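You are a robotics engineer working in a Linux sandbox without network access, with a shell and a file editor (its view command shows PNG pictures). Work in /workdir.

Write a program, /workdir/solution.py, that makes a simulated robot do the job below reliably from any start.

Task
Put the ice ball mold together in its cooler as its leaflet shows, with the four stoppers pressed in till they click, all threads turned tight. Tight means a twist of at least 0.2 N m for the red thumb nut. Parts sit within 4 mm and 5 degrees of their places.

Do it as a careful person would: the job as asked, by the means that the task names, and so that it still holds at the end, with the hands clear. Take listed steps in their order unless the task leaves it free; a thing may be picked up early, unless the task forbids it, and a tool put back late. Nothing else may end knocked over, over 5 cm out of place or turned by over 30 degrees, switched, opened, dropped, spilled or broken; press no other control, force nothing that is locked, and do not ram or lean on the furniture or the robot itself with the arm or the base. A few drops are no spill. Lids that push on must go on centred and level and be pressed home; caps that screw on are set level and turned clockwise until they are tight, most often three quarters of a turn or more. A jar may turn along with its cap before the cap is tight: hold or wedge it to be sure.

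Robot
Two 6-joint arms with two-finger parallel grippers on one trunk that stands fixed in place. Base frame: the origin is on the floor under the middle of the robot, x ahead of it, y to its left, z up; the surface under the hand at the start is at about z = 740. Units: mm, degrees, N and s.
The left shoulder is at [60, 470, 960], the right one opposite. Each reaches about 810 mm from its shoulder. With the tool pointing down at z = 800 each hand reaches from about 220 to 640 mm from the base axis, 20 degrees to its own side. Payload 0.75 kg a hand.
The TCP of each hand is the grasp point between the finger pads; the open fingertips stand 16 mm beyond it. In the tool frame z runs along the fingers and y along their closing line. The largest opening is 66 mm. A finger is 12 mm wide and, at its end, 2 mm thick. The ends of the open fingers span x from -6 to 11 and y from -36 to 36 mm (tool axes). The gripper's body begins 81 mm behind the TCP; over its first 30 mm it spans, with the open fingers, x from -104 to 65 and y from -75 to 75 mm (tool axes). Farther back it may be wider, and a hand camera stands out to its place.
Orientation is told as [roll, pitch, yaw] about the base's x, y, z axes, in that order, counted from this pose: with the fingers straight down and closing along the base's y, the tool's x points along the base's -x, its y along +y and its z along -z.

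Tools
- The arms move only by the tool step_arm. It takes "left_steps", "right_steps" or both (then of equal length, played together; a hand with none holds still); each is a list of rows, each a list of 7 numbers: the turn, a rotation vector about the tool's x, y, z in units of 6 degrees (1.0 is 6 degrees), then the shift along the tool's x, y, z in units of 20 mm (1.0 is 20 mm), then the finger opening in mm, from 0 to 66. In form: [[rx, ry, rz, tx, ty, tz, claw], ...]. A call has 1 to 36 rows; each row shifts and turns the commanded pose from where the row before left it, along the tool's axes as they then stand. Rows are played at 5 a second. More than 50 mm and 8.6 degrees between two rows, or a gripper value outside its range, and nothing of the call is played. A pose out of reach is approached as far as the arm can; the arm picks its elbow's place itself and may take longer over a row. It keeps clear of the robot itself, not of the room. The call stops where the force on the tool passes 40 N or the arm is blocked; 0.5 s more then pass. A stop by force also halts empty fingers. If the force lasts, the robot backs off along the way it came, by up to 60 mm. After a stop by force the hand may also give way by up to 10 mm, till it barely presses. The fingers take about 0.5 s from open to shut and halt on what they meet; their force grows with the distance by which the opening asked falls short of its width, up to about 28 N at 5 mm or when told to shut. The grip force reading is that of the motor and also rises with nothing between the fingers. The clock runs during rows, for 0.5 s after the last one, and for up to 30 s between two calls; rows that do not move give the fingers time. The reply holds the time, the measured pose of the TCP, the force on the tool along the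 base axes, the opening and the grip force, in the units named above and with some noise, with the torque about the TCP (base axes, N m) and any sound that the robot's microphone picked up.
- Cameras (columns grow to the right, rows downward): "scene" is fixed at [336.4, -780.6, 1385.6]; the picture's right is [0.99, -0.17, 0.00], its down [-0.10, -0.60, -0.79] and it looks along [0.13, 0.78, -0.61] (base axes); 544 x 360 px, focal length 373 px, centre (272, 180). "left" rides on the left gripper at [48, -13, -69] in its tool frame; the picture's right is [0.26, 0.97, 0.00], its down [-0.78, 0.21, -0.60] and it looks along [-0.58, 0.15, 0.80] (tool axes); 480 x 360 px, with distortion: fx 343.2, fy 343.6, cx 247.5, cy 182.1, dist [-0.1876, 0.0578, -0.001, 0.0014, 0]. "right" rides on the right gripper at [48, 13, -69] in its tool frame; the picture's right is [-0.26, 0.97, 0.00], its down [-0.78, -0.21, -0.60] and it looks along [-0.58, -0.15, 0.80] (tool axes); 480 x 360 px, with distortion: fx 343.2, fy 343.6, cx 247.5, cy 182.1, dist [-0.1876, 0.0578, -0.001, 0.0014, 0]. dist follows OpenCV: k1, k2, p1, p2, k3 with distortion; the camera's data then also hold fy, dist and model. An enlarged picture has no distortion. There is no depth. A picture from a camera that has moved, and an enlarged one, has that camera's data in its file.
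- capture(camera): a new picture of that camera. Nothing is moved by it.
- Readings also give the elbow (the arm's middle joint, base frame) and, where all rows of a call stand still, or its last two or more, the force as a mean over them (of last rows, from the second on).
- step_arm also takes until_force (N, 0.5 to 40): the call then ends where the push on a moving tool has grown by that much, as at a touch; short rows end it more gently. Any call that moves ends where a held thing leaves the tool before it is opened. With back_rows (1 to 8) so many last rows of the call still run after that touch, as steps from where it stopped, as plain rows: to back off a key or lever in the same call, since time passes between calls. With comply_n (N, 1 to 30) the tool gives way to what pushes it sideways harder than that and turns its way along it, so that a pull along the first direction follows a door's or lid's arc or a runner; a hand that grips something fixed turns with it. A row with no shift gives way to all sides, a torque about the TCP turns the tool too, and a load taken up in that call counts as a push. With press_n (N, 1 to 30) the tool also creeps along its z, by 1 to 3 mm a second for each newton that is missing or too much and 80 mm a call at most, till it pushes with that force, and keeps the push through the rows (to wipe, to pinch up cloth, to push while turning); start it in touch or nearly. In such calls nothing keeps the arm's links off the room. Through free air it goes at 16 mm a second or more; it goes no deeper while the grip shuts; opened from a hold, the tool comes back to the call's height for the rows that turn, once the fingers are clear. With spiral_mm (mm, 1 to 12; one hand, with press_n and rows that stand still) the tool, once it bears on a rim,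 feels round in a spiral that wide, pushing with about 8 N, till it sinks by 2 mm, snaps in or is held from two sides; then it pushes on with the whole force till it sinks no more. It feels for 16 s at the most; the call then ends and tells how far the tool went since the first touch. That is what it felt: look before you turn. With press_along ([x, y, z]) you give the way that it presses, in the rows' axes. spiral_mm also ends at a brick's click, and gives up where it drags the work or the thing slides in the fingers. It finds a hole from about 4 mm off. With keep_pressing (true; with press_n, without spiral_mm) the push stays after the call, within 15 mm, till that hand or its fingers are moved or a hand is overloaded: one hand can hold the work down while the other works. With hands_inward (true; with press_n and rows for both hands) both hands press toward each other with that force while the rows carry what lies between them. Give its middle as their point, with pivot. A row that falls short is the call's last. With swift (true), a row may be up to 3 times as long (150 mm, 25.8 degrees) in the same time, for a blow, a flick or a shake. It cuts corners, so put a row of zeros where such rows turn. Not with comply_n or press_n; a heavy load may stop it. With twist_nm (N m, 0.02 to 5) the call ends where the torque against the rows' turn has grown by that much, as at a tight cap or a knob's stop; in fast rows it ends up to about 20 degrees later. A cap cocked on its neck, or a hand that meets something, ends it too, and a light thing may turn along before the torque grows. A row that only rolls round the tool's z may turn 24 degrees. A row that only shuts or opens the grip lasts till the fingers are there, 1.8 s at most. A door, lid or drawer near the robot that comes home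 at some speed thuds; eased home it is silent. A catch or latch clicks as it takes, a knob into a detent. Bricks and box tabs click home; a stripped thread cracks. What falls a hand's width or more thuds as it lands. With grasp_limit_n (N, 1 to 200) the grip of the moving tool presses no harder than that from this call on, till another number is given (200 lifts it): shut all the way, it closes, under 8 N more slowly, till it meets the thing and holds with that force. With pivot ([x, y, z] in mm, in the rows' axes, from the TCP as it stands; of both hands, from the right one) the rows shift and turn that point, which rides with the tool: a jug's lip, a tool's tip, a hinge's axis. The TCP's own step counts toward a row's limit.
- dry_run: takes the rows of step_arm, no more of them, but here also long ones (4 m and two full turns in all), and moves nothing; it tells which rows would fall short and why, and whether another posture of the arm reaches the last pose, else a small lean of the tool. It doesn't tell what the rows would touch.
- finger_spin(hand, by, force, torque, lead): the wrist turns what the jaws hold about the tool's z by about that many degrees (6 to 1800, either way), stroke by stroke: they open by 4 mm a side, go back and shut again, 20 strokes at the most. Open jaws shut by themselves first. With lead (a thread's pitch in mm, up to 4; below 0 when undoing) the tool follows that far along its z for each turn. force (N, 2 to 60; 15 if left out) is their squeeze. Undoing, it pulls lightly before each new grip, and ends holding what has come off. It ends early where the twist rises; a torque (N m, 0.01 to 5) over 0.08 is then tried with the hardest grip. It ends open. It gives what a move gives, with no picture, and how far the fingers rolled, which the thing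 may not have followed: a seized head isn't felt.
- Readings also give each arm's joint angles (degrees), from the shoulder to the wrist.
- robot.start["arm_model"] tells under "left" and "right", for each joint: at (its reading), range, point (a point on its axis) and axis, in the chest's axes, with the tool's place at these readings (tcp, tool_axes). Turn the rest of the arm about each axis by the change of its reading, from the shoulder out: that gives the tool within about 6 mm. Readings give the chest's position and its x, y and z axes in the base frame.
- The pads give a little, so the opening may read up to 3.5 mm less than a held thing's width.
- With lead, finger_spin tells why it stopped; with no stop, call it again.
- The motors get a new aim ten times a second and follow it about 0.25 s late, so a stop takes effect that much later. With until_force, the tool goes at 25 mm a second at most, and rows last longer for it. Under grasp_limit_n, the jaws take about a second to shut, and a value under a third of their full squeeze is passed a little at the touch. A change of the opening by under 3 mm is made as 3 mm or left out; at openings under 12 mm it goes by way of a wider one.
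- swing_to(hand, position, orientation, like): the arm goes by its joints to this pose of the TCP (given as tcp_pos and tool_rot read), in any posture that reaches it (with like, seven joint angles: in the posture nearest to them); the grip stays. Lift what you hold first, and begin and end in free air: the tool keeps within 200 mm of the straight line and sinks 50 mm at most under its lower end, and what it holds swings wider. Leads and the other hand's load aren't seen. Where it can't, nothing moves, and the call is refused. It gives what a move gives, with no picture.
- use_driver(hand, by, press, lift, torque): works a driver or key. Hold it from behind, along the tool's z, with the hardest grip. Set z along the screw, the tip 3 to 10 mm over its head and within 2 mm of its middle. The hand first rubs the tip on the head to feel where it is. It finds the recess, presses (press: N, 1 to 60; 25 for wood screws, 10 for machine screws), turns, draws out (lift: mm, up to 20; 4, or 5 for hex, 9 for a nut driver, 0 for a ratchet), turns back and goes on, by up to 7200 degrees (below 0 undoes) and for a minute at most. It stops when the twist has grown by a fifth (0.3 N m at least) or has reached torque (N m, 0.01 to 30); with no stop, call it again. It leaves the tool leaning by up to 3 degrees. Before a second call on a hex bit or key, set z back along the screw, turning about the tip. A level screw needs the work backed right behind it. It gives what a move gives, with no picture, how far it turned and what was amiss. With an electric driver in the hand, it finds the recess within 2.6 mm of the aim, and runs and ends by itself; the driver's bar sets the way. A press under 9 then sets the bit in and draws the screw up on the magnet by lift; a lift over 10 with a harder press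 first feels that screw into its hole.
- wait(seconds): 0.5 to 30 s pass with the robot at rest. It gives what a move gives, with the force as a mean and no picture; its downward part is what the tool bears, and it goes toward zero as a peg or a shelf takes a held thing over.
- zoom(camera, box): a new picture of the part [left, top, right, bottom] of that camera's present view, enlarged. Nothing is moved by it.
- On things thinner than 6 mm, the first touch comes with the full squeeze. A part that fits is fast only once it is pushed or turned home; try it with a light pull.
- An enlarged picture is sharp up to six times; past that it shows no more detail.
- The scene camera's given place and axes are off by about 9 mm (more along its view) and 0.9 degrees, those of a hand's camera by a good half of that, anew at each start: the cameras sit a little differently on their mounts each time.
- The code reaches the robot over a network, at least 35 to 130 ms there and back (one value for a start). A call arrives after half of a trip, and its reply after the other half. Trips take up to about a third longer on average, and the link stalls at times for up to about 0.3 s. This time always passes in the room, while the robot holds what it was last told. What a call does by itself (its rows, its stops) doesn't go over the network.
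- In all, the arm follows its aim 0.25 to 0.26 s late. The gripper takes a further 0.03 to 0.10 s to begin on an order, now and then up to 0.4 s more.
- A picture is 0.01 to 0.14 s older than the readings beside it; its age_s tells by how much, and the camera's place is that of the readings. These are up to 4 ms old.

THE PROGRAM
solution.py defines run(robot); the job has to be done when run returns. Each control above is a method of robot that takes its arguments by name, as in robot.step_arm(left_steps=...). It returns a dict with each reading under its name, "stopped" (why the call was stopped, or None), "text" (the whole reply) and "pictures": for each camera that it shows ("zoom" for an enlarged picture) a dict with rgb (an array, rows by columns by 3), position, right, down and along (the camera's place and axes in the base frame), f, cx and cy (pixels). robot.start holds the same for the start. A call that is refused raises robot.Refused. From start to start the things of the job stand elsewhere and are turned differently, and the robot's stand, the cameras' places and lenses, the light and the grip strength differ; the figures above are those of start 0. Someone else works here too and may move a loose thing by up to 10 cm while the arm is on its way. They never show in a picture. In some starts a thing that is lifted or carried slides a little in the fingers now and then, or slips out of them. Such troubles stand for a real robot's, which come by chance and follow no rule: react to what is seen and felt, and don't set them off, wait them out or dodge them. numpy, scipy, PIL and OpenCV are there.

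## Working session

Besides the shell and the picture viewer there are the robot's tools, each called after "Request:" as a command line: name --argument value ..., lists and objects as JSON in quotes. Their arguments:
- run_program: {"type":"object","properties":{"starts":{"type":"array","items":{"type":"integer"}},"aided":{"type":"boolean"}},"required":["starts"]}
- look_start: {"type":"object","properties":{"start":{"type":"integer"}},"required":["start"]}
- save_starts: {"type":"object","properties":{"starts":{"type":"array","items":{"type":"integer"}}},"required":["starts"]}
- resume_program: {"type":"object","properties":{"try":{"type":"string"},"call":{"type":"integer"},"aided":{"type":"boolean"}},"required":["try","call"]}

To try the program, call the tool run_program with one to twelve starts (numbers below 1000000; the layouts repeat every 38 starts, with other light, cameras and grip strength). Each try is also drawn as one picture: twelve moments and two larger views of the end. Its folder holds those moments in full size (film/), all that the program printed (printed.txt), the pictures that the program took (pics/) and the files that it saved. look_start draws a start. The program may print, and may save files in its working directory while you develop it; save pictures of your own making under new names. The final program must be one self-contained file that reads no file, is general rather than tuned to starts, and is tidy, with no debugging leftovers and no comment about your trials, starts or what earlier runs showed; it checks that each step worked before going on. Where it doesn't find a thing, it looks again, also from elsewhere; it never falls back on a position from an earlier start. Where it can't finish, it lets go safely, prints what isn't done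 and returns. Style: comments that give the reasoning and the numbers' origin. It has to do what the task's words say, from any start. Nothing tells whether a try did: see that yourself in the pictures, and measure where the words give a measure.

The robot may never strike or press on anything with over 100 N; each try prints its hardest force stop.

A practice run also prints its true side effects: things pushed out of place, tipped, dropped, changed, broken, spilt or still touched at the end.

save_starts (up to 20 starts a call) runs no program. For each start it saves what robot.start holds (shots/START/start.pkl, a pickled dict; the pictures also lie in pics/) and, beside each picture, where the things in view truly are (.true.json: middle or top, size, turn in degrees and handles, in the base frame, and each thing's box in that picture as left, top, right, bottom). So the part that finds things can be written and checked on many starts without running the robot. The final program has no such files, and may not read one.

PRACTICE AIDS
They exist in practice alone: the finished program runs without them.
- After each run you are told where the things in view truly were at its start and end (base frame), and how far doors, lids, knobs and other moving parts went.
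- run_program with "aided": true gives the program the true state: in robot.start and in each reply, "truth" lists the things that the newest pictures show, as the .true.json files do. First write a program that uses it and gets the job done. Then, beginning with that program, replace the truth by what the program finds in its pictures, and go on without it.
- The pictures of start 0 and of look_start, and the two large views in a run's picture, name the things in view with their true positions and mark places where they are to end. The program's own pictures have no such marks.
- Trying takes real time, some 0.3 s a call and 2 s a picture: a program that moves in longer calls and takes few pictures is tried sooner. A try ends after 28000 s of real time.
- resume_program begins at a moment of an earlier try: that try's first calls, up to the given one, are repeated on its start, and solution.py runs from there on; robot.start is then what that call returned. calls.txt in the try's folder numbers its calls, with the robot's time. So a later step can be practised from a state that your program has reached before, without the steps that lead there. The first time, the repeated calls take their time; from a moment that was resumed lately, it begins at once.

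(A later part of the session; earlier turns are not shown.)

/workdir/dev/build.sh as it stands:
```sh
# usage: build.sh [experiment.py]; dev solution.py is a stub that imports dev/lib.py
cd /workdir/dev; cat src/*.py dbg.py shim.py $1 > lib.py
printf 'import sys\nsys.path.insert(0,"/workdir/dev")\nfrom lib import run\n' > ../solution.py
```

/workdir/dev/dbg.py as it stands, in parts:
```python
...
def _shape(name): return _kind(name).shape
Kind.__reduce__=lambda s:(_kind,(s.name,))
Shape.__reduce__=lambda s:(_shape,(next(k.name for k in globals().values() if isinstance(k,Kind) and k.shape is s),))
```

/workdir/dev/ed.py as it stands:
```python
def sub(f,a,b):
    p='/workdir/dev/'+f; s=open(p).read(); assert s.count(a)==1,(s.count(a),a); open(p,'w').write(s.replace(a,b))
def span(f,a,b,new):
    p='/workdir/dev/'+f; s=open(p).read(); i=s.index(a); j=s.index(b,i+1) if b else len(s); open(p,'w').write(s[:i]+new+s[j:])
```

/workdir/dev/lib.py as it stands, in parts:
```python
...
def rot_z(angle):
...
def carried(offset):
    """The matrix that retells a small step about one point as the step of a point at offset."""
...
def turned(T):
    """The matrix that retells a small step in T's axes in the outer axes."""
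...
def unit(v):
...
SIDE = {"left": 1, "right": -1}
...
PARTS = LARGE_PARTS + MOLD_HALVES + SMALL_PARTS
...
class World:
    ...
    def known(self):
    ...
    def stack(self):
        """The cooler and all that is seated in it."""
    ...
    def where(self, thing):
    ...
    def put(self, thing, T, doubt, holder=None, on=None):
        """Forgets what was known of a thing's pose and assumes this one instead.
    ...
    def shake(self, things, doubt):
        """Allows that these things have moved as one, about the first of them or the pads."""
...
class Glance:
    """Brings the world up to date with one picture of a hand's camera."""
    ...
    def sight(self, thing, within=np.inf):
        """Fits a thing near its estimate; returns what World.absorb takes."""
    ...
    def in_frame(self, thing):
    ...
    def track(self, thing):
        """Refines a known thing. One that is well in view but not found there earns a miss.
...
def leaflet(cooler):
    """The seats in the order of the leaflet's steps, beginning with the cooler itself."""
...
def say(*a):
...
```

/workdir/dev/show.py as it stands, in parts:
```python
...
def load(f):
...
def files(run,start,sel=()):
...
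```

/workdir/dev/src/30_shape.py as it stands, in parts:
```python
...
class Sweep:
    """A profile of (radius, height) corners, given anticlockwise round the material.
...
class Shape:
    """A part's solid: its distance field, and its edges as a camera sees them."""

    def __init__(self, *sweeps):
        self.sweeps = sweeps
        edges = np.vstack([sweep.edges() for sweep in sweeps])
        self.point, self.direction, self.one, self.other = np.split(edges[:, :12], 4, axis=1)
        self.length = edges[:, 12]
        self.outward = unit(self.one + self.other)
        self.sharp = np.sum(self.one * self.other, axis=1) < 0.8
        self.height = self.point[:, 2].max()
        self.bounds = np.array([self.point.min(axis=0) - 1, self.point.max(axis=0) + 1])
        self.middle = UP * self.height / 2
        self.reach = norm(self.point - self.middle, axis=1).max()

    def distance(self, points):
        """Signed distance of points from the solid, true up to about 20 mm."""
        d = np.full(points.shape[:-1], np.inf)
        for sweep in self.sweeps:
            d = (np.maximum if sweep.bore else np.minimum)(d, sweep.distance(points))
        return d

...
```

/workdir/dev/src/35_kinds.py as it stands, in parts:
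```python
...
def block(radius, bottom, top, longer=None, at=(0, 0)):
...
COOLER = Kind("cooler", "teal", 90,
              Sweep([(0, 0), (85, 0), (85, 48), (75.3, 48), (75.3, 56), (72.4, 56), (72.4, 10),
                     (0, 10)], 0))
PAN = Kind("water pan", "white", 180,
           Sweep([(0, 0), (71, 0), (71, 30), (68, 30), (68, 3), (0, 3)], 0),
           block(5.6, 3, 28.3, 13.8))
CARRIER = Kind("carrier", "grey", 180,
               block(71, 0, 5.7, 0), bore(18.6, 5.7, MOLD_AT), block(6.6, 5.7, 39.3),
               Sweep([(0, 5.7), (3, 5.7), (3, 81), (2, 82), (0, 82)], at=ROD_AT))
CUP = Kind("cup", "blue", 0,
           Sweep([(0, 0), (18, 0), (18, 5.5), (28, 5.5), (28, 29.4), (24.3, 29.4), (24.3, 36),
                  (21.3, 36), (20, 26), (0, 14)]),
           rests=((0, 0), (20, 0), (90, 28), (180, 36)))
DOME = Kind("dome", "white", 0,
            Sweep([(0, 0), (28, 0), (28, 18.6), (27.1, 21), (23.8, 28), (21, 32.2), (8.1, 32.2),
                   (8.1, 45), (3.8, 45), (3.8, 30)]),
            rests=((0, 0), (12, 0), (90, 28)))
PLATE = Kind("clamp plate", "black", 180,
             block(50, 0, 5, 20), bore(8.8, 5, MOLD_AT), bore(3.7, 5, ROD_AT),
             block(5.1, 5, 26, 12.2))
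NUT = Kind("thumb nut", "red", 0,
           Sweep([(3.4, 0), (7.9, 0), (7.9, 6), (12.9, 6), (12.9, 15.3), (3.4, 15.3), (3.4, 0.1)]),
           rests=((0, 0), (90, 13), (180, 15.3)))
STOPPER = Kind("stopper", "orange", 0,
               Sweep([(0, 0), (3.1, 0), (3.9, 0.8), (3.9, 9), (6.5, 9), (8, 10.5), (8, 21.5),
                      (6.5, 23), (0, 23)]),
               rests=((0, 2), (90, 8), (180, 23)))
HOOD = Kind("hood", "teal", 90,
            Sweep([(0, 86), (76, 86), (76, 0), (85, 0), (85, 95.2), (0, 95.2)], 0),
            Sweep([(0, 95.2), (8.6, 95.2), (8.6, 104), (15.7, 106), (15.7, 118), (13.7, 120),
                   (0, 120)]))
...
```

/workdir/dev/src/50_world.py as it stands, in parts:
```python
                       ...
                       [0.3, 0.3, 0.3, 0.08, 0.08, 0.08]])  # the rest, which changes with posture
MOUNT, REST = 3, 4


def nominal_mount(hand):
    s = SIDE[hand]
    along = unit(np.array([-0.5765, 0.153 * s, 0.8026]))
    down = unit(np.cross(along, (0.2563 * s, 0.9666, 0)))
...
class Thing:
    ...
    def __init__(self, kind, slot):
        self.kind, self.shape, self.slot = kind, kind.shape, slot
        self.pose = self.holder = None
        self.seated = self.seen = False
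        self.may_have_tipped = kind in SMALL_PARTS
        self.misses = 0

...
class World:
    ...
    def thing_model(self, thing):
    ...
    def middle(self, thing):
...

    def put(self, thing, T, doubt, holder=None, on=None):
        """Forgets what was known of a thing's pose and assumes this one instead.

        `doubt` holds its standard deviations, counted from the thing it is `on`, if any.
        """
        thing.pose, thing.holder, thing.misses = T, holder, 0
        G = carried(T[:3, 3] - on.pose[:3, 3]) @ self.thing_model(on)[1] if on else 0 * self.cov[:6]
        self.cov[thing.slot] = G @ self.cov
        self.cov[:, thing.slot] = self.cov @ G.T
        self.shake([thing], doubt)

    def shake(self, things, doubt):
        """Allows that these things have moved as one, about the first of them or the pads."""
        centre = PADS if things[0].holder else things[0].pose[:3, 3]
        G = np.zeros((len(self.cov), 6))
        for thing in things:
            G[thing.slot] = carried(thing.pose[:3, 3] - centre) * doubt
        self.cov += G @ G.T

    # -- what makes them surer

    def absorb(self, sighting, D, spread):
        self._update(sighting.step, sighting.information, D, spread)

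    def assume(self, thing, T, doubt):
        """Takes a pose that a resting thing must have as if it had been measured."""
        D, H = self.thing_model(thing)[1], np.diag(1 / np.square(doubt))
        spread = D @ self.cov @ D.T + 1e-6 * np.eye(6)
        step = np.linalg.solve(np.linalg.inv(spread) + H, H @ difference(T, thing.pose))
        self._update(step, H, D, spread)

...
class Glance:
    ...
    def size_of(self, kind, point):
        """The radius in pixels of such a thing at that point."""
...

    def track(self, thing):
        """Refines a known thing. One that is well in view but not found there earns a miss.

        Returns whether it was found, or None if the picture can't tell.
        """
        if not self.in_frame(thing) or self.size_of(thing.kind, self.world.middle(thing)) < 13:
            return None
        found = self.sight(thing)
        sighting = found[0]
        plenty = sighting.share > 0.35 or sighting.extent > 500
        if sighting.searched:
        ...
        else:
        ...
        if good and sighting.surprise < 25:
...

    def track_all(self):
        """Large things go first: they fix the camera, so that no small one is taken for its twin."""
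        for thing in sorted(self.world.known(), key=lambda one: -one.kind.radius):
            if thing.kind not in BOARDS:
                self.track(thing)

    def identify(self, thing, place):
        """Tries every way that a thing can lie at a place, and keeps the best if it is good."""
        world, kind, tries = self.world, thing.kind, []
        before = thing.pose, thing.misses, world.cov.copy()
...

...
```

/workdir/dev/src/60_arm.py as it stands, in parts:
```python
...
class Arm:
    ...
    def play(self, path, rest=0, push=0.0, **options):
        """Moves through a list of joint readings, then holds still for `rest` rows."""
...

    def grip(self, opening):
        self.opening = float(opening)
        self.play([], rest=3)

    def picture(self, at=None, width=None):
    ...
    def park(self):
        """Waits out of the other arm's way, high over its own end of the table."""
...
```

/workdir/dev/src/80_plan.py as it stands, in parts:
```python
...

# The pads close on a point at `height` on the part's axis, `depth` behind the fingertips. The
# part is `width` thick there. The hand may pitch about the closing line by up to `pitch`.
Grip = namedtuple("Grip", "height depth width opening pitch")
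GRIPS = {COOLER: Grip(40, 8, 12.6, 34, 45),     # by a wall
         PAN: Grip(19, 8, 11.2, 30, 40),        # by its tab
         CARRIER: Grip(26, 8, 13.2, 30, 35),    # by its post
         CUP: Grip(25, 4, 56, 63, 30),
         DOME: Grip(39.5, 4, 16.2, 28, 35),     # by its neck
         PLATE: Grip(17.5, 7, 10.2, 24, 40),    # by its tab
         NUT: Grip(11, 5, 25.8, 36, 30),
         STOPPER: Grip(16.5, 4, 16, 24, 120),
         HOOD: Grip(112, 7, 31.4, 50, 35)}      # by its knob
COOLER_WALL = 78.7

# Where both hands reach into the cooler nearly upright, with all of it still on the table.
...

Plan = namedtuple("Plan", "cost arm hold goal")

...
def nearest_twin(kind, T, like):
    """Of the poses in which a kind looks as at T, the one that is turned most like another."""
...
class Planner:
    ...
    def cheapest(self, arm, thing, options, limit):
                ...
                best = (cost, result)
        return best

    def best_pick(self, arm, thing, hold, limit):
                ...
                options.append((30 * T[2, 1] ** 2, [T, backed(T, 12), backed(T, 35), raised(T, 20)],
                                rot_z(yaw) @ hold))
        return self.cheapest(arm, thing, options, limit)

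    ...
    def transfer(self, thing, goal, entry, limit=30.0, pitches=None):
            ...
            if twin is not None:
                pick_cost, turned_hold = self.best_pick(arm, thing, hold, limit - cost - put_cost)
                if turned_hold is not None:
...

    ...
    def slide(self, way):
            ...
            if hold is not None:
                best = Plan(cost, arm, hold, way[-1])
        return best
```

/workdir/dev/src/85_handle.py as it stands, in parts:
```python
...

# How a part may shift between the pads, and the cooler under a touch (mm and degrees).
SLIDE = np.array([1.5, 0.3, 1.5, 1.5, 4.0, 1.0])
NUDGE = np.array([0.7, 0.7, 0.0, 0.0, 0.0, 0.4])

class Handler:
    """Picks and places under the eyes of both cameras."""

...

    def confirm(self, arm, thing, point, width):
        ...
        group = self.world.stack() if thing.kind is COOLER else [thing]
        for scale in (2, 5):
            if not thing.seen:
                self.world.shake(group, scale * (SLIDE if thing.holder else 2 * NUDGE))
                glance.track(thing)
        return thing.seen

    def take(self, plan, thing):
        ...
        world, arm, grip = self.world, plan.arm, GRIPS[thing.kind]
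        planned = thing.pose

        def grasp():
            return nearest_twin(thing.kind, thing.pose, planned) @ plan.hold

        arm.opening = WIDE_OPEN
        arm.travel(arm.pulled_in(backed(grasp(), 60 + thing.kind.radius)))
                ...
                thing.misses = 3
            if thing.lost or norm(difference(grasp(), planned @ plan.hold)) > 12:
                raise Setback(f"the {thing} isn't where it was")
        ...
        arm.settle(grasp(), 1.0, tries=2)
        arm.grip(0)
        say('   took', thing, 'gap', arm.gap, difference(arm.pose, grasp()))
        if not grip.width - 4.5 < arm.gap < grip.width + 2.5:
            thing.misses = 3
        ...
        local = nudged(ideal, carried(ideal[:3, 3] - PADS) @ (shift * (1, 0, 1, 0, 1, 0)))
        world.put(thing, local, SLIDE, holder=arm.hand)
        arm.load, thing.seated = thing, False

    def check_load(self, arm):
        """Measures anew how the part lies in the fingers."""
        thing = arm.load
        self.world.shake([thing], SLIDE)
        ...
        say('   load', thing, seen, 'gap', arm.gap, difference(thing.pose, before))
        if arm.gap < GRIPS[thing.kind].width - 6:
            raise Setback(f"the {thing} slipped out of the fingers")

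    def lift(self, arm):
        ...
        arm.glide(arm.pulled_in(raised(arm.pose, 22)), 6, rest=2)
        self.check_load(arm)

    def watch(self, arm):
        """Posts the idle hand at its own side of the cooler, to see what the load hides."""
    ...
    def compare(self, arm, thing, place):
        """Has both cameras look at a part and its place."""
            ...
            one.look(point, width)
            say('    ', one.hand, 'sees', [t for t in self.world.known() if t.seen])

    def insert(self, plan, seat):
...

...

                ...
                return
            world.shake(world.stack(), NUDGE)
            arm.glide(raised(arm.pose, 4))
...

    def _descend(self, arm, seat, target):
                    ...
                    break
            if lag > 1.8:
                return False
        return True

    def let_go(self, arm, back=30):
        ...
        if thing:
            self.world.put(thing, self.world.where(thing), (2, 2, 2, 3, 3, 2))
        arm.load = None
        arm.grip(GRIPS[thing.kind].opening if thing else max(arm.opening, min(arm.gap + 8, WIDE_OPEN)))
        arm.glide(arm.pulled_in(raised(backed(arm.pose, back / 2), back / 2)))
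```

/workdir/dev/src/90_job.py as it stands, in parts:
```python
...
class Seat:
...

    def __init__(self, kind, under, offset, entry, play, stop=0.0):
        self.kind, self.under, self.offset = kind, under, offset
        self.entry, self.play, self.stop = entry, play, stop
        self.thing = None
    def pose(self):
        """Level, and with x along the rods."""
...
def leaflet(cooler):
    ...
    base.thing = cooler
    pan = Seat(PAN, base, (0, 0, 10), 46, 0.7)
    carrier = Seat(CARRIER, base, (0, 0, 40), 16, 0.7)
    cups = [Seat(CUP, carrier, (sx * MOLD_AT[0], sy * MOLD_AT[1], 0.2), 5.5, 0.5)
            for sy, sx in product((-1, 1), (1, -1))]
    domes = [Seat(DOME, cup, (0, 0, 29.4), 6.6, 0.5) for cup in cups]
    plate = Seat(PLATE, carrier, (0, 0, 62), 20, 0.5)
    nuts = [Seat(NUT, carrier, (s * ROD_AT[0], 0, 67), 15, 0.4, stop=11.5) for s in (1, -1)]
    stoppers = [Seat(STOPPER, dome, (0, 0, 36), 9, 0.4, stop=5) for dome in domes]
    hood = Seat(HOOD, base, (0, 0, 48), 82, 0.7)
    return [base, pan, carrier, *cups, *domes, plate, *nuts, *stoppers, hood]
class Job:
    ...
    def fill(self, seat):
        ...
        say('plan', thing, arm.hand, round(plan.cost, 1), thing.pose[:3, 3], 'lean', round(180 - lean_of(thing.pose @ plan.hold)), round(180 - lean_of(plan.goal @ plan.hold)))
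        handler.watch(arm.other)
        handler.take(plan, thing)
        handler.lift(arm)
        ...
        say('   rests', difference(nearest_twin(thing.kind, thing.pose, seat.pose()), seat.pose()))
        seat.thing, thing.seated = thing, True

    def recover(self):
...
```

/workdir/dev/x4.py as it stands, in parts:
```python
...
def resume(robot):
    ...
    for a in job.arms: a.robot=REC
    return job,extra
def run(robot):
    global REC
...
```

```bash
cd /workdir/dev; export OMP_NUM_THREADS=1 OPENBLAS_NUM_THREADS=1; python - <<'E'
from ed import *
sub('src/30_shape.py','''    """A part's solid: its distance field, and its edges as a camera sees them."""

    def __init__(self, *sweeps):
        self.sweeps = sweeps
        edges = np.vstack([sweep.edges() for sweep in sweeps])
        self.point, self.direction, self.one, self.other = np.split(edges[:, :12], 4, axis=1)
''','''    """A part's solid: its distance field, and its edges as a camera sees them.

    A soft part in a grip is narrower along its y, by the factor `squash`.
    """

    def __init__(self, *sweeps, squash=1.0):
        self.sweeps, self.scale = sweeps, np.array([1, squash, 1])
        edges = np.vstack([sweep.edges() for sweep in sweeps])
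        point, direction, one, other = np.split(edges[:, :12], 4, axis=1)
        self.point, self.direction = point * self.scale, unit(direction * self.scale)
        self.one, self.other = unit(one / self.scale), unit(other / self.scale)
''')
sub('src/30_shape.py','''        d = np.full(points.shape[:-1], np.inf)
''','''        d, points = np.full(points.shape[:-1], np.inf), points / self.scale
''')
sub('dbg.py','''Shape.__reduce__=lambda s:(_shape,(next(k.name for k in globals().values() if isinstance(k,Kind) and k.shape is s),))''',
'''def _sq(name,q): return _shape(name) if q==1 else Shape(*_shape(name).sweeps,squash=q)
Shape.__reduce__=lambda s:(_sq,(next(k.name for k in globals().values() if isinstance(k,Kind) and k.body is s.sweeps[0]),s.scale[1]))''')
sub('src/35_kinds.py','''           Sweep([(0, 0), (71, 0), (71, 30), (68, 30), (68, 3), (0, 3)], 0),
           block(5.6, 3, 28.3, 13.8))''','''           Sweep([(0, 0.4), (70.5, 0.4), (70.8, 29.8), (69, 29.8), (69, 3), (0, 3)], 0),
           block(5.2, 3, 28, 14))''')
span('src/80_plan.py','# The pads close on','COOLER_WALL','''# The pads close on a point at `height` on the part's axis, `depth` behind the fingertips. The
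# part is `width` thick there, and gives by up to `give` under the `force`, of which 200 means
# all there is. The hand may pitch about the closing line by up to `pitch`.
Grip = namedtuple("Grip", "height depth width opening pitch force give", defaults=(200, 0))
GRIPS = {COOLER: Grip(40, 8, 12.6, 34, 45),     # by a wall
         PAN: Grip(19, 8, 11.2, 30, 40),        # by its tab
         CARRIER: Grip(26, 8, 13.2, 30, 35),    # by its post
         CUP: Grip(24, 4, 56, 63, 30, 12, 15),
         DOME: Grip(39.5, 4, 16.2, 28, 35, 200, 5),     # by its neck
         PLATE: Grip(17.5, 7, 10.2, 24, 40),    # by its tab
         NUT: Grip(11, 5, 25.8, 36, 30),
         STOPPER: Grip(16.5, 4, 16, 24, 120, 200, 5),
         HOOD: Grip(112, 7, 31.4, 50, 35)}      # by its knob
''')
sub('src/60_arm.py','''    def grip(self, opening):
        self.opening = float(opening)
        self.play([], rest=3)
''','''    def grip(self, opening, force=200):
        self.opening = float(opening)
        self.play([], rest=3 if force == 200 else 6, grasp_limit_n=force)
''')
sub('src/85_handle.py','''        for scale in (2, 5):
            if not thing.seen:
                self.world.shake(group, scale * (SLIDE if thing.holder else 2 * NUDGE))
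                glance.track(thing)
        return thing.seen
''','''        before = self.world.cov.copy()
        for scale in (2, 5):
            if not thing.seen:
                self.world.shake(group, scale * (SLIDE if thing.holder else 2 * NUDGE))
                glance.track(thing)
        if not thing.seen:
            self.world.cov = before
        return thing.seen
''')
sub('src/85_handle.py','arm.grip(0)','arm.grip(0, grip.force)')
sub('src/85_handle.py','if not grip.width - 4.5 <','if not grip.width - grip.give - 4.5 <')
sub('src/85_handle.py','''        world.put(thing, local, SLIDE, holder=arm.hand)
        arm.load, thing.seated = thing, False
''','''        world.put(thing, local, SLIDE, holder=arm.hand)
        arm.load, thing.seated = thing, False
        if grip.give:
            # The pads themselves give by 1.3 mm.
            thing.shape = Shape(*thing.shape.sweeps, squash=min((arm.gap + 1.3) / grip.width, 1))
''')
sub('src/85_handle.py','if arm.gap < GRIPS[thing.kind].width - 6:','if arm.gap < 5:')
sub('src/85_handle.py','''            self.world.put(thing, self.world.where(thing), (2, 2, 2, 3, 3, 2))
''','''            self.world.put(thing, self.world.where(thing), (2, 2, 2, 3, 3, 2))
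            thing.shape = thing.kind.shape
''')
sub('src/85_handle.py','''        planned = thing.pose

        def grasp():
            return nearest_twin(thing.kind, thing.pose, planned) @ plan.hold
''','''
        def grasp():
            return nearest_twin(thing.kind, thing.pose, plan.start) @ plan.hold
''')
sub('src/85_handle.py','planned @ plan.hold','plan.start @ plan.hold')
sub('src/85_handle.py','''        self.check_load(arm)
        self.compare(''','''        self.watch(arm.other)
        self.check_load(arm)
        self.compare(''')
sub('src/85_handle.py','''            if lag > 1.8:
                return False
''','''            if lag > 1.8:
                return height + lag < seat.stop + seat.drop
''')
sub('src/80_plan.py','Plan = namedtuple("Plan", "cost arm hold goal")','''# The arm takes the part from the pose `start` to `goal`, with the tool at `hold` in its axes.
Plan = namedtuple("Plan", "cost arm hold start goal")''')
sub('src/80_plan.py','''                                rot_z(yaw) @ hold))''','''                                thing.pose @ rot_z(yaw)))''')
span('src/80_plan.py','                pick_cost, turned_hold','        return best','''                pick_cost, start = self.best_pick(arm, thing, hold, limit - cost - put_cost)
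                if start is not None:
                    limit = cost + put_cost + pick_cost
                    best = Plan(limit, arm, hold, start, twin)
''')
sub('src/80_plan.py','Plan(cost, arm, hold, way[-1])','Plan(cost, arm, hold, cooler.pose, way[-1])')
sub('src/90_job.py','''entry, play, stop=0.0):
        self.kind, self.under, self.offset = kind, under, offset
        self.entry, self.play, self.stop = entry, play, stop''','''entry, play, drop=0.0, stop=0.0):
        self.kind, self.under, self.offset = kind, under, offset
        self.entry, self.play, self.drop, self.stop = entry, play, drop, stop''')
sub('src/90_job.py','46, 0.7)','46, 0.7, 12)');sub('src/90_job.py','16, 0.7)','16, 0.7, 6)');sub('src/90_job.py','5.5, 0.5)','5.5, 0.5, 2.8)');sub('src/90_job.py','6.6, 0.5)','6.6, 0.5, 3.3)');sub('src/90_job.py','20, 0.5)','20, 0.5, 5)');sub('src/90_job.py','82, 0.7)','82, 0.7, 4)')
sub('src/90_job.py','''        handler.watch(arm.other)
''','''        if SIDE[arm.hand] * (thing.pose[1, 3] - self.seats[0].thing.pose[1, 3]) < -70:
            arm.other.park()
        else:
            handler.watch(arm.other)
''')
E
sh build.sh x4.py; echo /workdir/runs/018_start8/ck/0150.pkl > resume.txt; python -c "import lib"
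```

```text
(no output)
```

Request:
resume_program --try "018_start8" --call 150

```text
start 8: the program crashed; ended at 377 s after 94 calls; force stops 0; side effects: mo cup2 is still touched; picture: runs/021_start8/film.png
truly, at the start (base frame, mm): mold cooler middle [461.0, -64.0, 768.0], turned -92.0 degrees; water pan middle [377.0, -256.0, 763.0], turned -92.0 degrees; mold carrier middle [537.0, -275.0, 789.0], turned -90.0 degrees; blue mold cup middle [386.0, 292.0, 766.0], turned -93.0 degrees; white mold dome middle [466.0, 288.0, 770.0], turned -93.0 degrees; blue mold cup middle [383.0, 225.0, 766.0], turned -93.0 degrees; white mold dome middle [463.0, 221.0, 770.0], turned -93.0 degrees; blue mold cup middle [380.0, 158.0, 766.0], turned -93.0 degrees; white mold dome middle [460.0, 154.0, 770.0], turned -93.0 degrees; blue mold cup middle [377.0, 91.0, 766.0], turned -93.0 degrees; white mold dome middle [457.0, 87.0, 770.0], turned -93.0 degrees; clamp plate middle [353.0, -465.0, 761.0], turned -90.0 degrees; cooler hood middle [525.0, -465.0, 808.0], turned -90.0 degrees; orange stopper middle [546.0, 296.0, 761.0], turned -93.0 degrees; orange stopper middle [544.0, 254.0, 761.0], turned -93.0 degrees; orange stopper middle [542.0, 213.0, 761.0], turned -93.0 degrees
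truly, at the end (base frame, mm): mold cooler middle [343.0, -44.0, 768.0], turned -91.0 degrees; water pan middle [343.0, -43.0, 765.0], turned 179.0 degrees; mold carrier middle [344.0, -45.0, 821.0], turned -1.0 degrees; blue mold cup middle [386.0, 292.0, 766.0], turned -93.0 degrees; white mold dome middle [466.0, 288.0, 770.0], turned -93.0 degrees; blue mold cup middle [380.0, -11.0, 801.0], turned 56.0 degrees; white mold dome middle [463.0, 221.0, 770.0], turned -93.0 degrees; blue mold cup middle [310.0, -78.0, 799.0], turned 131.0 degrees; white mold dome middle [460.0, 154.0, 770.0], turned -93.0 degrees; blue mold cup middle [378.0, -79.0, 799.0], turned -90.0 degrees; white mold dome middle [457.0, 87.0, 770.0], turned -93.0 degrees; clamp plate middle [353.0, -465.0, 761.0], turned -90.0 degrees; cooler hood middle [525.0, -465.0, 808.0], turned -90.0 degrees; orange stopper middle [546.0, 296.0, 761.0], turned -93.0 degrees; orange stopper middle [544.0, 254.0, 761.0], turned -93.0 degrees; orange stopper middle [542.0, 213.0, 761.0], turned -93.0 degrees
Traceback (most recent call last):
  File "/workdir/dev/lib.py", line 1968, in run
    for i in range(k,len(job.seats)): checkpoint(job,i); job.step(job.seats[i])
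                                                         ~~~~~~~~^^^^^^^^^^^^^^
  File "/workdir/dev/lib.py", line 1896, in step
    return self.fill(seat) if seat.under else self.fetch_cooler(seat)
           ~~~~~~~~~^^^^^^
  File "/workdir/dev/lib.py", line 1877, in fill
    handler.insert(plan, seat)
    ~~~~~~~~~~~~~~^^^^^^^^^^^^
  File "/workdir/dev/lib.py", line 1742, in insert
    if self._descend(arm, seat, target):
       ~~~~~~~~~~~~~^^^^^^^^^^^^^^^^^^^
  File "/workdir/dev/lib.py", line 1759, in _descend
    return height + lag < seat.stop + seat.drop
                                      ^^^^^^^^^
AttributeError: 'Seat' object has no attribute 'drop'
```

```bash
cd /workdir/runs; cut -c1-170 021_start8/log.txt | head -n -25
```

```text
 150    0 == checkpoint 150 3
 150    0 plan cup right 1.6 [375.54  93.33 747.91] lean 20 20
 161  265    took cup gap 45.2 [ 0.26  0.22  1.95  0.05  0.15 -0.  ]
 163  267    load cup True gap 44.1 [ 0.68 -0.18 -0.17 -0.3  -0.16 -0.65]
 166  278    load cup True gap 44.1 [-0.01 -0.08  0.05  0.04  0.02 -0.04]
 167  278      left sees [cooler, carrier, cup]
 168  278      right sees [cooler, carrier, cup, cup, cup, cup, dome, dome, dome, dome]
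 171  281      left sees [cooler, carrier, cup]
 172  281      right sees [cooler, carrier, cup, cup, cup, cup, dome, dome, dome, dome]
 174  283    above [ 0.21 -0.43 -0.5  -0.08  0.02 -0.09]
 175  284    down 2.0 0 [-0.23  0.13 -1.92  0.01  0.   -0.02]
 176  285    down 0.0 0 [-0.18  0.35  0.2   0.04 -0.08  0.27]
 177  286    down 0.0 3 [-0.37  0.56  0.2   0.09 -0.    0.15]
 178  287    down 0.0 6 [ 0.03  0.    0.13 -0.02  0.02 -0.35]
 182  292      left sees [cooler, carrier, cup]
 183  292      right sees [cooler, carrier, cup, cup, cup, dome, dome, dome, thumb nut, thumb nut]
 183  292    rests [ 0.   -0.06  0.41  0.11 -0.33  0.  ]
 183  292 == checkpoint 183 4
 183  292 plan cup left 1.1 [378.49 160.33 748.29] lean 15 15
 194  312    took cup gap 46.4 [-0.63  0.43 -0.98  0.09  0.28 -0.06]
 196  314    load cup True gap 44.9 [-2.35 -0.68  0.17  2.68 -2.43 -0.96]
 198  322    load cup True gap 44.9 [-0.07 -0.03  0.17  0.35  0.16 -0.45]
 199  322      right sees [cooler, carrier, cup, cup]
 200  322      left sees [cooler, carrier, cup, cup]
 202  324      right sees [cooler, carrier, cup, cup]
 203  324      left sees [cooler, cup]
 207  329    above [ 0.3   0.35 -0.85  0.09 -0.12 -0.06]
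```

```bash
cd /workdir/dev; ls ../runs/021_start8/ck; head -3 ../runs/021_start8/calls.txt; tail -3 ../runs/021_start8/calls.txt; tail -25 ../runs/021_start8/log.txt | grep -v sees| cut -c1-150; python - <<'E'
from ed import *
sub('x4.py','''    return job,extra
''','''    new=leaflet(job.seats[0].thing)
    for a,b in zip(new,job.seats): a.thing=b.thing
    if not isinstance(extra,int): extra=(extra[0],new[job.seats.index(extra[1])])
    job.seats=new
    return job,extra
''')
sub('src/85_handle.py',"say('    ', one.hand, 'sees', [t for t in self.world.known() if t.seen])","say('    ', one.hand, 'sees', thing.seen, sum(t.seen for t in self.world.stack()), '/', len(self.world.stack()))")
E
sh build.sh x4.py
```

```text
0150.pkl
0183.pkl
0216.pkl
1 0.8 s swing_to
2 6.1 s step_arm
3 6.9 s swing_to
242 374.9 s step_arm
243 376.1 s step_arm
244 377.1 s step_arm
 208  330    down 2.0 0 [ 0.5  -0.07  1.1  -0.1  -0.16 -0.18]
 209  332    down 0.0 0 [-0.12  0.14  1.1   0.19  0.05 -0.07]
 210  333    down 0.0 3 [ 0.06  0.23  1.1   0.19  0.05 -0.05]
 211  334    down 0.0 6 [ 0.46 -0.15  0.91  0.14 -0.14 -0.17]
 215  338     miss cup share 0.60 sup 0.43 fill 0.55 sur 5
 216  338    rests [0.05 2.68 0.67 0.11 0.02 0.  ]
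 216  338 == checkpoint 216 5
 216  338 plan cup left 0.5 [381.13 227.21 748.41] lean 5 5
 223  353    took cup gap 46.4 [ 0.41  0.14 -1.8  -0.25 -0.05 -0.02]
 225  355    load cup True gap 44.9 [-0.45  0.53  1.16 -0.07 -0.56 -0.16]
 227  362    load cup True gap 44.5 [-0.2   0.19  0.42 -0.15 -0.01 -0.21]
 228  362     miss carrier share 0.35 sup 0.47 fill 0.41 sur 10
 238  370    above [-0.2  -0.23 -1.   -0.03  0.04  0.26]
 239  371    down 2.0 0 [-0.06  0.22  3.46 -0.06 -0.03 -0.1 ]
 240  373    down 2.0 3 [ 0.65 -0.34  2.71 -0.23 -0.14 -0.04]
 241  374    down 2.0 6 [0.98 0.81 1.28 0.02 0.04 0.04]
 242  375    down 0.0 0 [ 1.25  0.55  2.74 -0.03 -0.    0.05]
 243  376    down 0.0 3 [ 1.41  0.42  2.49 -0.18 -0.11  0.07]
 244  377    down 0.0 6 [ 1.35  0.5   2.48 -0.18 -0.11  0.07]
```

```bash
cd /workdir/dev; export OMP_NUM_THREADS=1 OPENBLAS_NUM_THREADS=1; python show.py 21 8 196 202 203 215 216 228-238 c=3 k=1.25
```

```text
(no output)
```

View /workdir/dev/v/a.png

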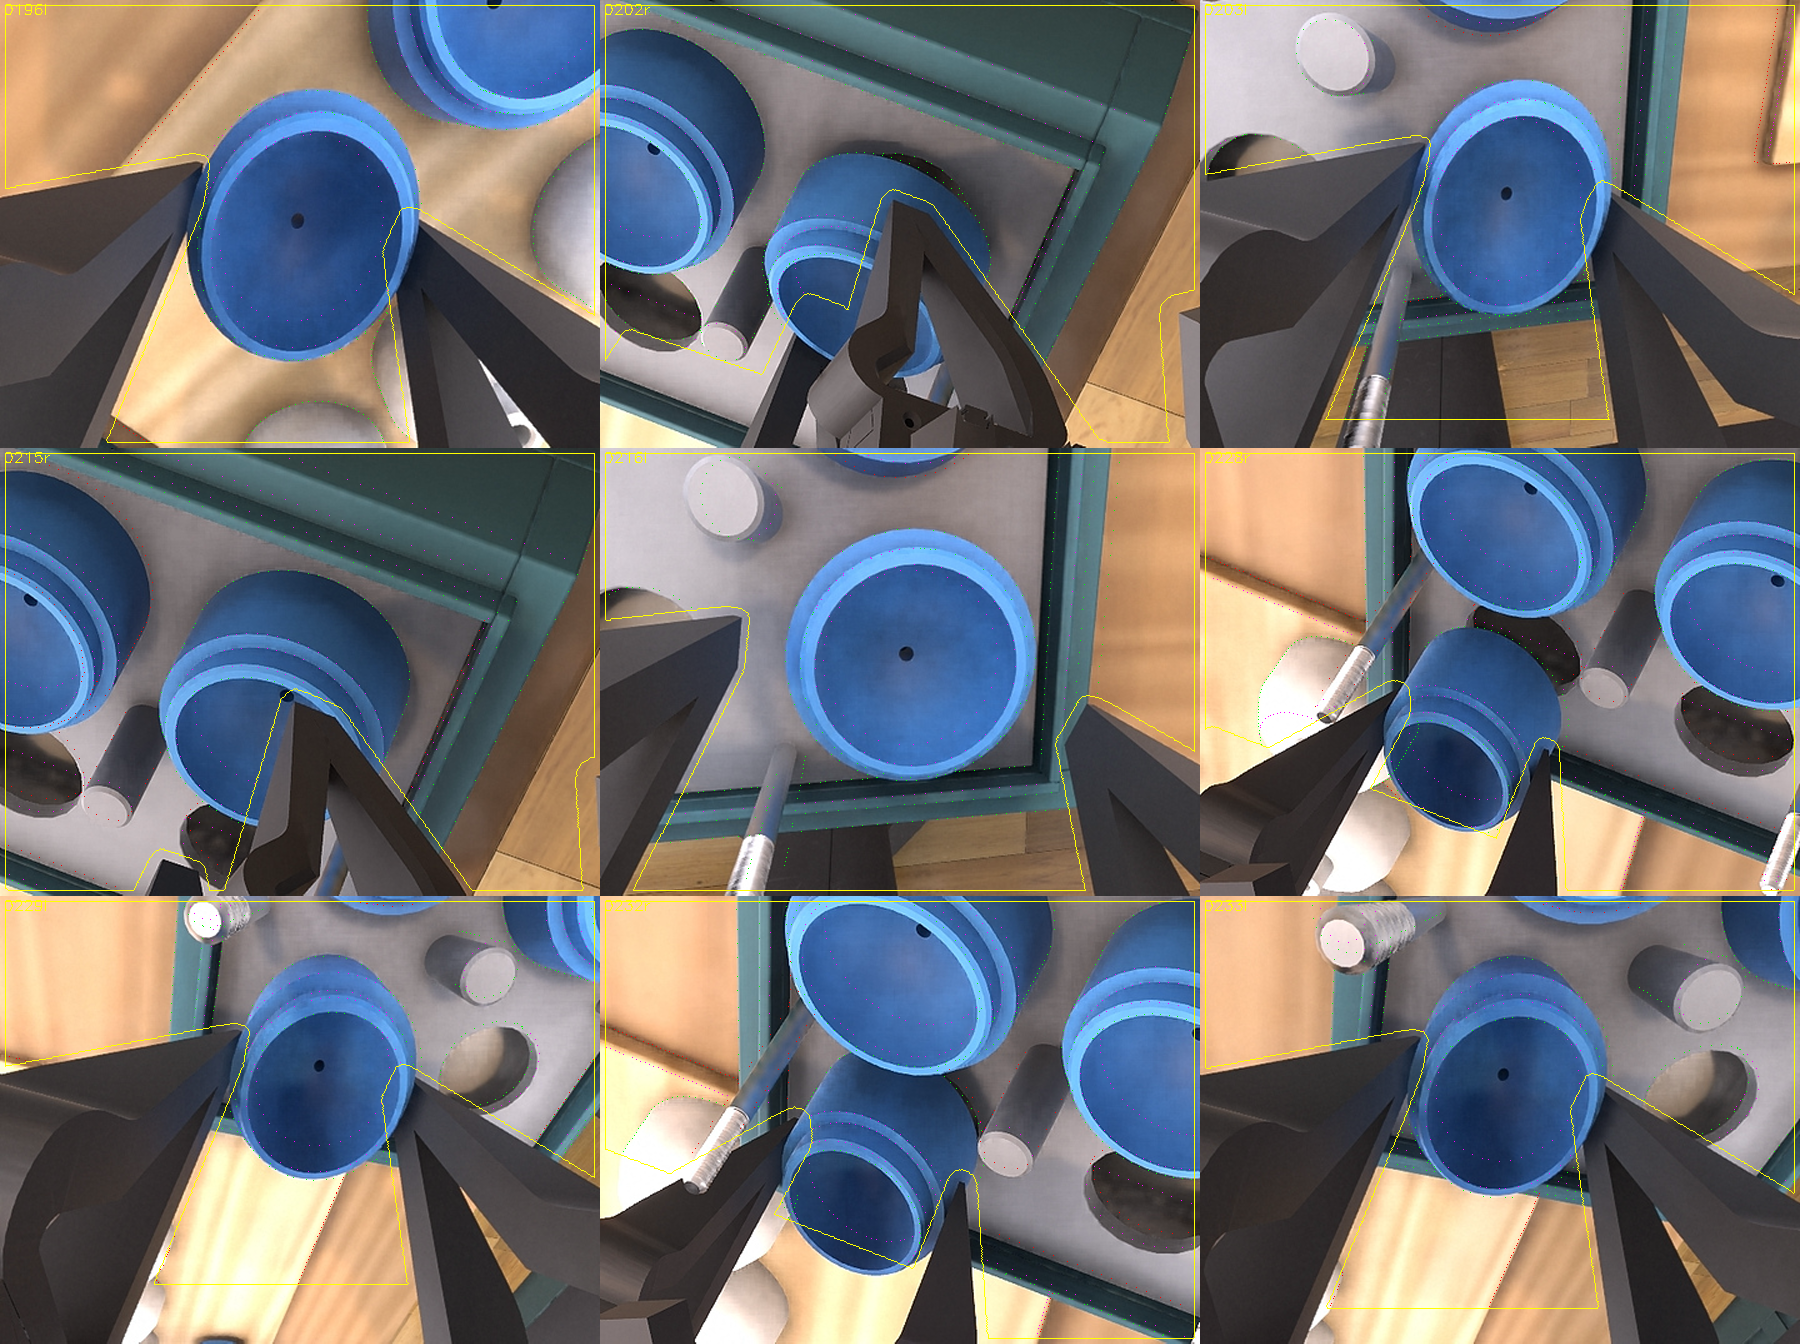

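```bash
cd /workdir/dev; export OMP_NUM_THREADS=1 OPENBLAS_NUM_THREADS=1; cat > t6.py <<'E'
# per-thing fits in given frames: first each alone from the prior, then in sequence
import sys; from show import *
A=sys.argv
for f in files(A[1],A[2],A[3:]):
    w,h,p=load(f); g=Glance(w,h,p); print(f[-8:-4],h)
    def line(t,s): return '%-9s sh %.2f ext %4d sup %.2f fill %.2f sur %4.1f se %d %s'%(t.kind.name[:9],s.share,s.extent,s.support,s.fill,s.surprise,s.searched,turned(g.camera)@s.step)
    ts=[t for t in sorted(w.known(),key=lambda t:-t.kind.radius) if t.kind not in BOARDS and g.in_frame(t)]
    alone={t:g.sight(t)[0] for t in ts}
    for t in ts:
        if alone[t].share: s=g.sight(t)[0]; r=g.track(t); print('  ',line(t,alone[t]),'| sup %.2f sur %4.1f'%(s.support,s.surprise),r)
E
python t6.py 21 8 215 216 233
```

```text
0215 right
   cooler    sh 0.24 ext  785 sup 0.86 fill 0.99 sur 19.2 se 1 [-0.12 -3.29  0.15  0.14 -0.02  0.15] | sup 0.86 sur 19.2 True
   carrier   sh 0.19 ext  644 sup 0.88 fill 0.70 sur  0.5 se 0 [ 0.23 -0.23 -0.08  0.08 -0.03  0.1 ] | sup 0.43 sur  1.9 False
   cup       sh 0.57 ext  477 sup 0.92 fill 0.97 sur  0.2 se 0 [ 0.12 -0.5   0.46 -0.06 -0.1   0.01] | sup 0.43 sur  1.6 False
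   cup       sh 0.68 ext  625 sup 0.86 fill 1.00 sur  0.1 se 1 [-0.41 -0.19 -0.29  0.16  0.12 -0.13] | sup 0.86 sur  0.1 True
0216 left
   cooler    sh 0.29 ext  894 sup 0.61 fill 0.64 sur  4.4 se 0 [ 0.63 -0.77  0.1  -0.02 -0.04 -0.13] | sup 0.61 sur  4.4 True
   carrier   sh 0.24 ext  801 sup 0.77 fill 0.68 sur 12.4 se 0 [ 0.49  1.66 -0.2   0.32 -0.12 -0.15] | sup 0.65 sur  0.5 True
   cup       sh 0.10 ext   57 sup 0.84 fill 0.78 sur  9.0 se 0 [ 0.64  1.43 -0.3   0.17  0.07  0.26] | sup 0.35 sur  0.0 None
   cup       sh 1.00 ext 1119 sup 0.78 fill 1.00 sur  1.9 se 1 [ 0.5  -0.44  0.35 -0.25  0.09 -0.04] | sup 0.78 sur  0.8 True
0233 left
   cooler    sh 0.11 ext  263 sup 0.53 fill 0.84 sur  1.6 se 0 [-0.24 -0.28 -0.21 -0.06  0.12 -0.01] | sup 0.53 sur  1.6 True
   carrier   sh 0.19 ext  538 sup 0.65 fill 0.62 sur 22.0 se 0 [-0.27  1.36 -0.03  0.46  0.16 -0.39] | sup 0.56 sur 10.3 True
   cup       sh 0.07 ext   32 sup 0.52 fill 1.00 sur  0.5 se 0 [-0.11 -0.2  -0.01 -0.15 -0.09  0.02] | sup 0.52 sur  0.8 None
   cup       sh 0.11 ext   47 sup 0.92 fill 1.00 sur  0.3 se 0 [-0.06 -0.14 -0.07  0.06 -0.15  0.02] | sup 0.90 sur  1.2 True
   cup       sh 0.79 ext  759 sup 0.63 fill 0.88 sur  3.9 se 0 [ 0.02 -0.31 -0.62  0.15 -0.33  0.28] | sup 0.65 sur  3.7 True
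   dome      sh 0.10 ext   25 sup 0.93 fill 0.86 sur  0.4 se 0 [-0.44 -0.51  0.38  0.04  0.15  0.09] | sup 0.00 sur  0.0 None
```

```bash
cd /workdir/dev; export OMP_NUM_THREADS=1 OPENBLAS_NUM_THREADS=1; python - <<'E'
from ed import *
span('src/50_world.py','    def track_all(self):','    def identify','''    def track_all(self):
        """The surest fits go first: they pin the camera down, so that no other takes a wrong edge."""
        first = {thing: self.sight(thing)[0] for thing in self.world.known() if self.may_show(thing)}
        sureness = {thing: fit.support - fit.surprise / 100 + 0.1 * np.log(min(fit.extent, 500))
                    for thing, fit in first.items() if fit.share}
        for thing in sorted(sureness, key=sureness.get, reverse=True):
            self.track(thing)

''')
sub('src/50_world.py','''        if not self.in_frame(thing) or self.size_of(thing.kind, self.world.middle(thing)) < 13:
''','''        if not self.may_show(thing):
''')
sub('src/50_world.py','''    def track(self, thing):
''','''    def may_show(self, thing):
        return (thing.kind in PARTS and not thing.covered and self.in_frame(thing)
                and self.size_of(thing.kind, self.world.middle(thing)) > 13)

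    def track(self, thing):
''')
sub('src/50_world.py','''        self.seated = self.seen = False
''','''        self.seated = self.covered = self.seen = False
''')
sub('src/50_world.py','''    # -- what makes them surer
''','''    def jostle(self, scale=1.0):
        """Allows for a touch: the cooler slides on the table, the carrier in the cooler, and
        each part a little in its seat."""
        stack = self.stack()
        self.shake(stack, scale * NUDGE)
        if stack[2:]:
            self.shake(stack[2:], NUDGE)
        for thing in stack[3:]:
            self.shake([thing], 0.3 * NUDGE)

    # -- what makes them surer
''')
sub('src/50_world.py','''MOUNT, REST = 3, 4
''','''MOUNT, REST = 3, 4

# How a part may shift between the pads, and the cooler under a touch.
SLIDE = np.array([1.5, 0.3, 1.5, 1.5, 4.0, 1.0])
NUDGE = np.array([0.7, 0.7, 0.0, 0.0, 0.0, 0.4])
''')
span('src/85_handle.py','# How a part may shift','\nclass Handler','')
sub('src/85_handle.py','world.shake(world.stack(), NUDGE)','world.jostle()')
sub('src/90_job.py','world.shake(world.stack(), NUDGE)','world.jostle()')
sub('src/90_job.py','''        seat.thing, thing.seated = thing, True
''','''        seat.thing, thing.seated, thing.covered = thing, True, seat.kind is PAN
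        world.assume(thing, nearest_twin(thing.kind, seat.pose(), thing.pose), (0.8, 0.8, 0.3, 0.3, 0.3, 1), seat.under.thing)
''')
sub('src/50_world.py','''    def assume(self, thing, T, doubt):
        """Takes a pose that a resting thing must have as if it had been measured."""
        D, H = self.thing_model(thing)[1], np.diag(1 / np.square(doubt))
''','''    def assume(self, thing, T, doubt, on=None):
        """Takes a pose that a thing must have, on the table or on another, as if it were measured."""
        D, H = self.thing_model(thing)[1], np.diag(1 / np.square(doubt))
        if on:
            D = D - carried(T[:3, 3] - on.pose[:3, 3]) @ self.thing_model(on)[1]
''')
span('src/50_world.py','    def put(self','    def shake','''    def put(self, thing, T, doubt, holder=None):
        """Forgets what was known of a thing's pose for this one, with these standard deviations."""
        thing.pose, thing.holder, thing.misses = T, holder, 0
        self.cov[thing.slot] = self.cov[:, thing.slot] = 0
        self.shake([thing], doubt)

''')
sub('x4.py','''    new=leaflet''','''    for t in job.world.things: t.__dict__.setdefault('covered',t.seated and t.kind is PAN)
    new=leaflet''')
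E
sh build.sh x4.py; echo /workdir/runs/021_start8/ck/0183.pkl > resume.txt; python -c "import lib"
```

```text
(no output)
```

Request:
resume_program --try "021_start8" --call 183

```text
start 8: the program ran to its end; ended at 673 s after 280 calls; force stops 0; side effects: mo nut2 is still touched; picture: runs/022_start8/film.png
truly, at the start (base frame, mm): mold cooler middle [461.0, -64.0, 768.0], turned -92.0 degrees; water pan middle [377.0, -256.0, 763.0], turned -92.0 degrees; mold carrier middle [537.0, -275.0, 789.0], turned -90.0 degrees; blue mold cup middle [386.0, 292.0, 766.0], turned -93.0 degrees; white mold dome middle [466.0, 288.0, 770.0], turned -93.0 degrees; blue mold cup middle [383.0, 225.0, 766.0], turned -93.0 degrees; white mold dome middle [463.0, 221.0, 770.0], turned -93.0 degrees; blue mold cup middle [380.0, 158.0, 766.0], turned -93.0 degrees; white mold dome middle [460.0, 154.0, 770.0], turned -93.0 degrees; blue mold cup middle [377.0, 91.0, 766.0], turned -93.0 degrees; white mold dome middle [457.0, 87.0, 770.0], turned -93.0 degrees; clamp plate middle [353.0, -465.0, 761.0], turned -90.0 degrees; cooler hood middle [525.0, -465.0, 808.0], turned -90.0 degrees; orange stopper middle [546.0, 296.0, 761.0], turned -93.0 degrees; orange stopper middle [544.0, 254.0, 761.0], turned -93.0 degrees; orange stopper middle [542.0, 213.0, 761.0], turned -93.0 degrees
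truly, at the end (base frame, mm): mold cooler middle [343.0, -43.0, 768.0], turned -91.0 degrees; water pan middle [343.0, -43.0, 765.0], turned 179.0 degrees; mold carrier middle [344.0, -43.0, 821.0], turned -1.0 degrees; white mold dome middle [379.0, -9.0, 832.0], turned -129.0 degrees; blue mold cup middle [379.0, -9.0, 799.0], turned 57.0 degrees; white mold dome middle [378.0, -78.0, 832.0], turned 36.0 degrees; blue mold cup middle [310.0, -76.0, 799.0], turned 132.0 degrees; white mold dome middle [310.0, -76.0, 832.0], turned -115.0 degrees; blue mold cup middle [377.0, -78.0, 799.0], turned -90.0 degrees; white mold dome middle [311.0, -10.0, 832.0], turned 1.0 degrees; clamp plate middle [345.0, -44.0, 854.0], turned -1.0 degrees; cooler hood middle [525.0, -465.0, 808.0], turned -90.0 degrees; orange stopper middle [546.0, 296.0, 761.0], turned -93.0 degrees; orange stopper middle [544.0, 254.0, 761.0], turned -93.0 degrees; orange stopper middle [542.0, 213.0, 761.0], turned -93.0 degrees; orange stopper middle [540.0, 171.0, 761.0], turned -93.0 degrees
Stop()
```

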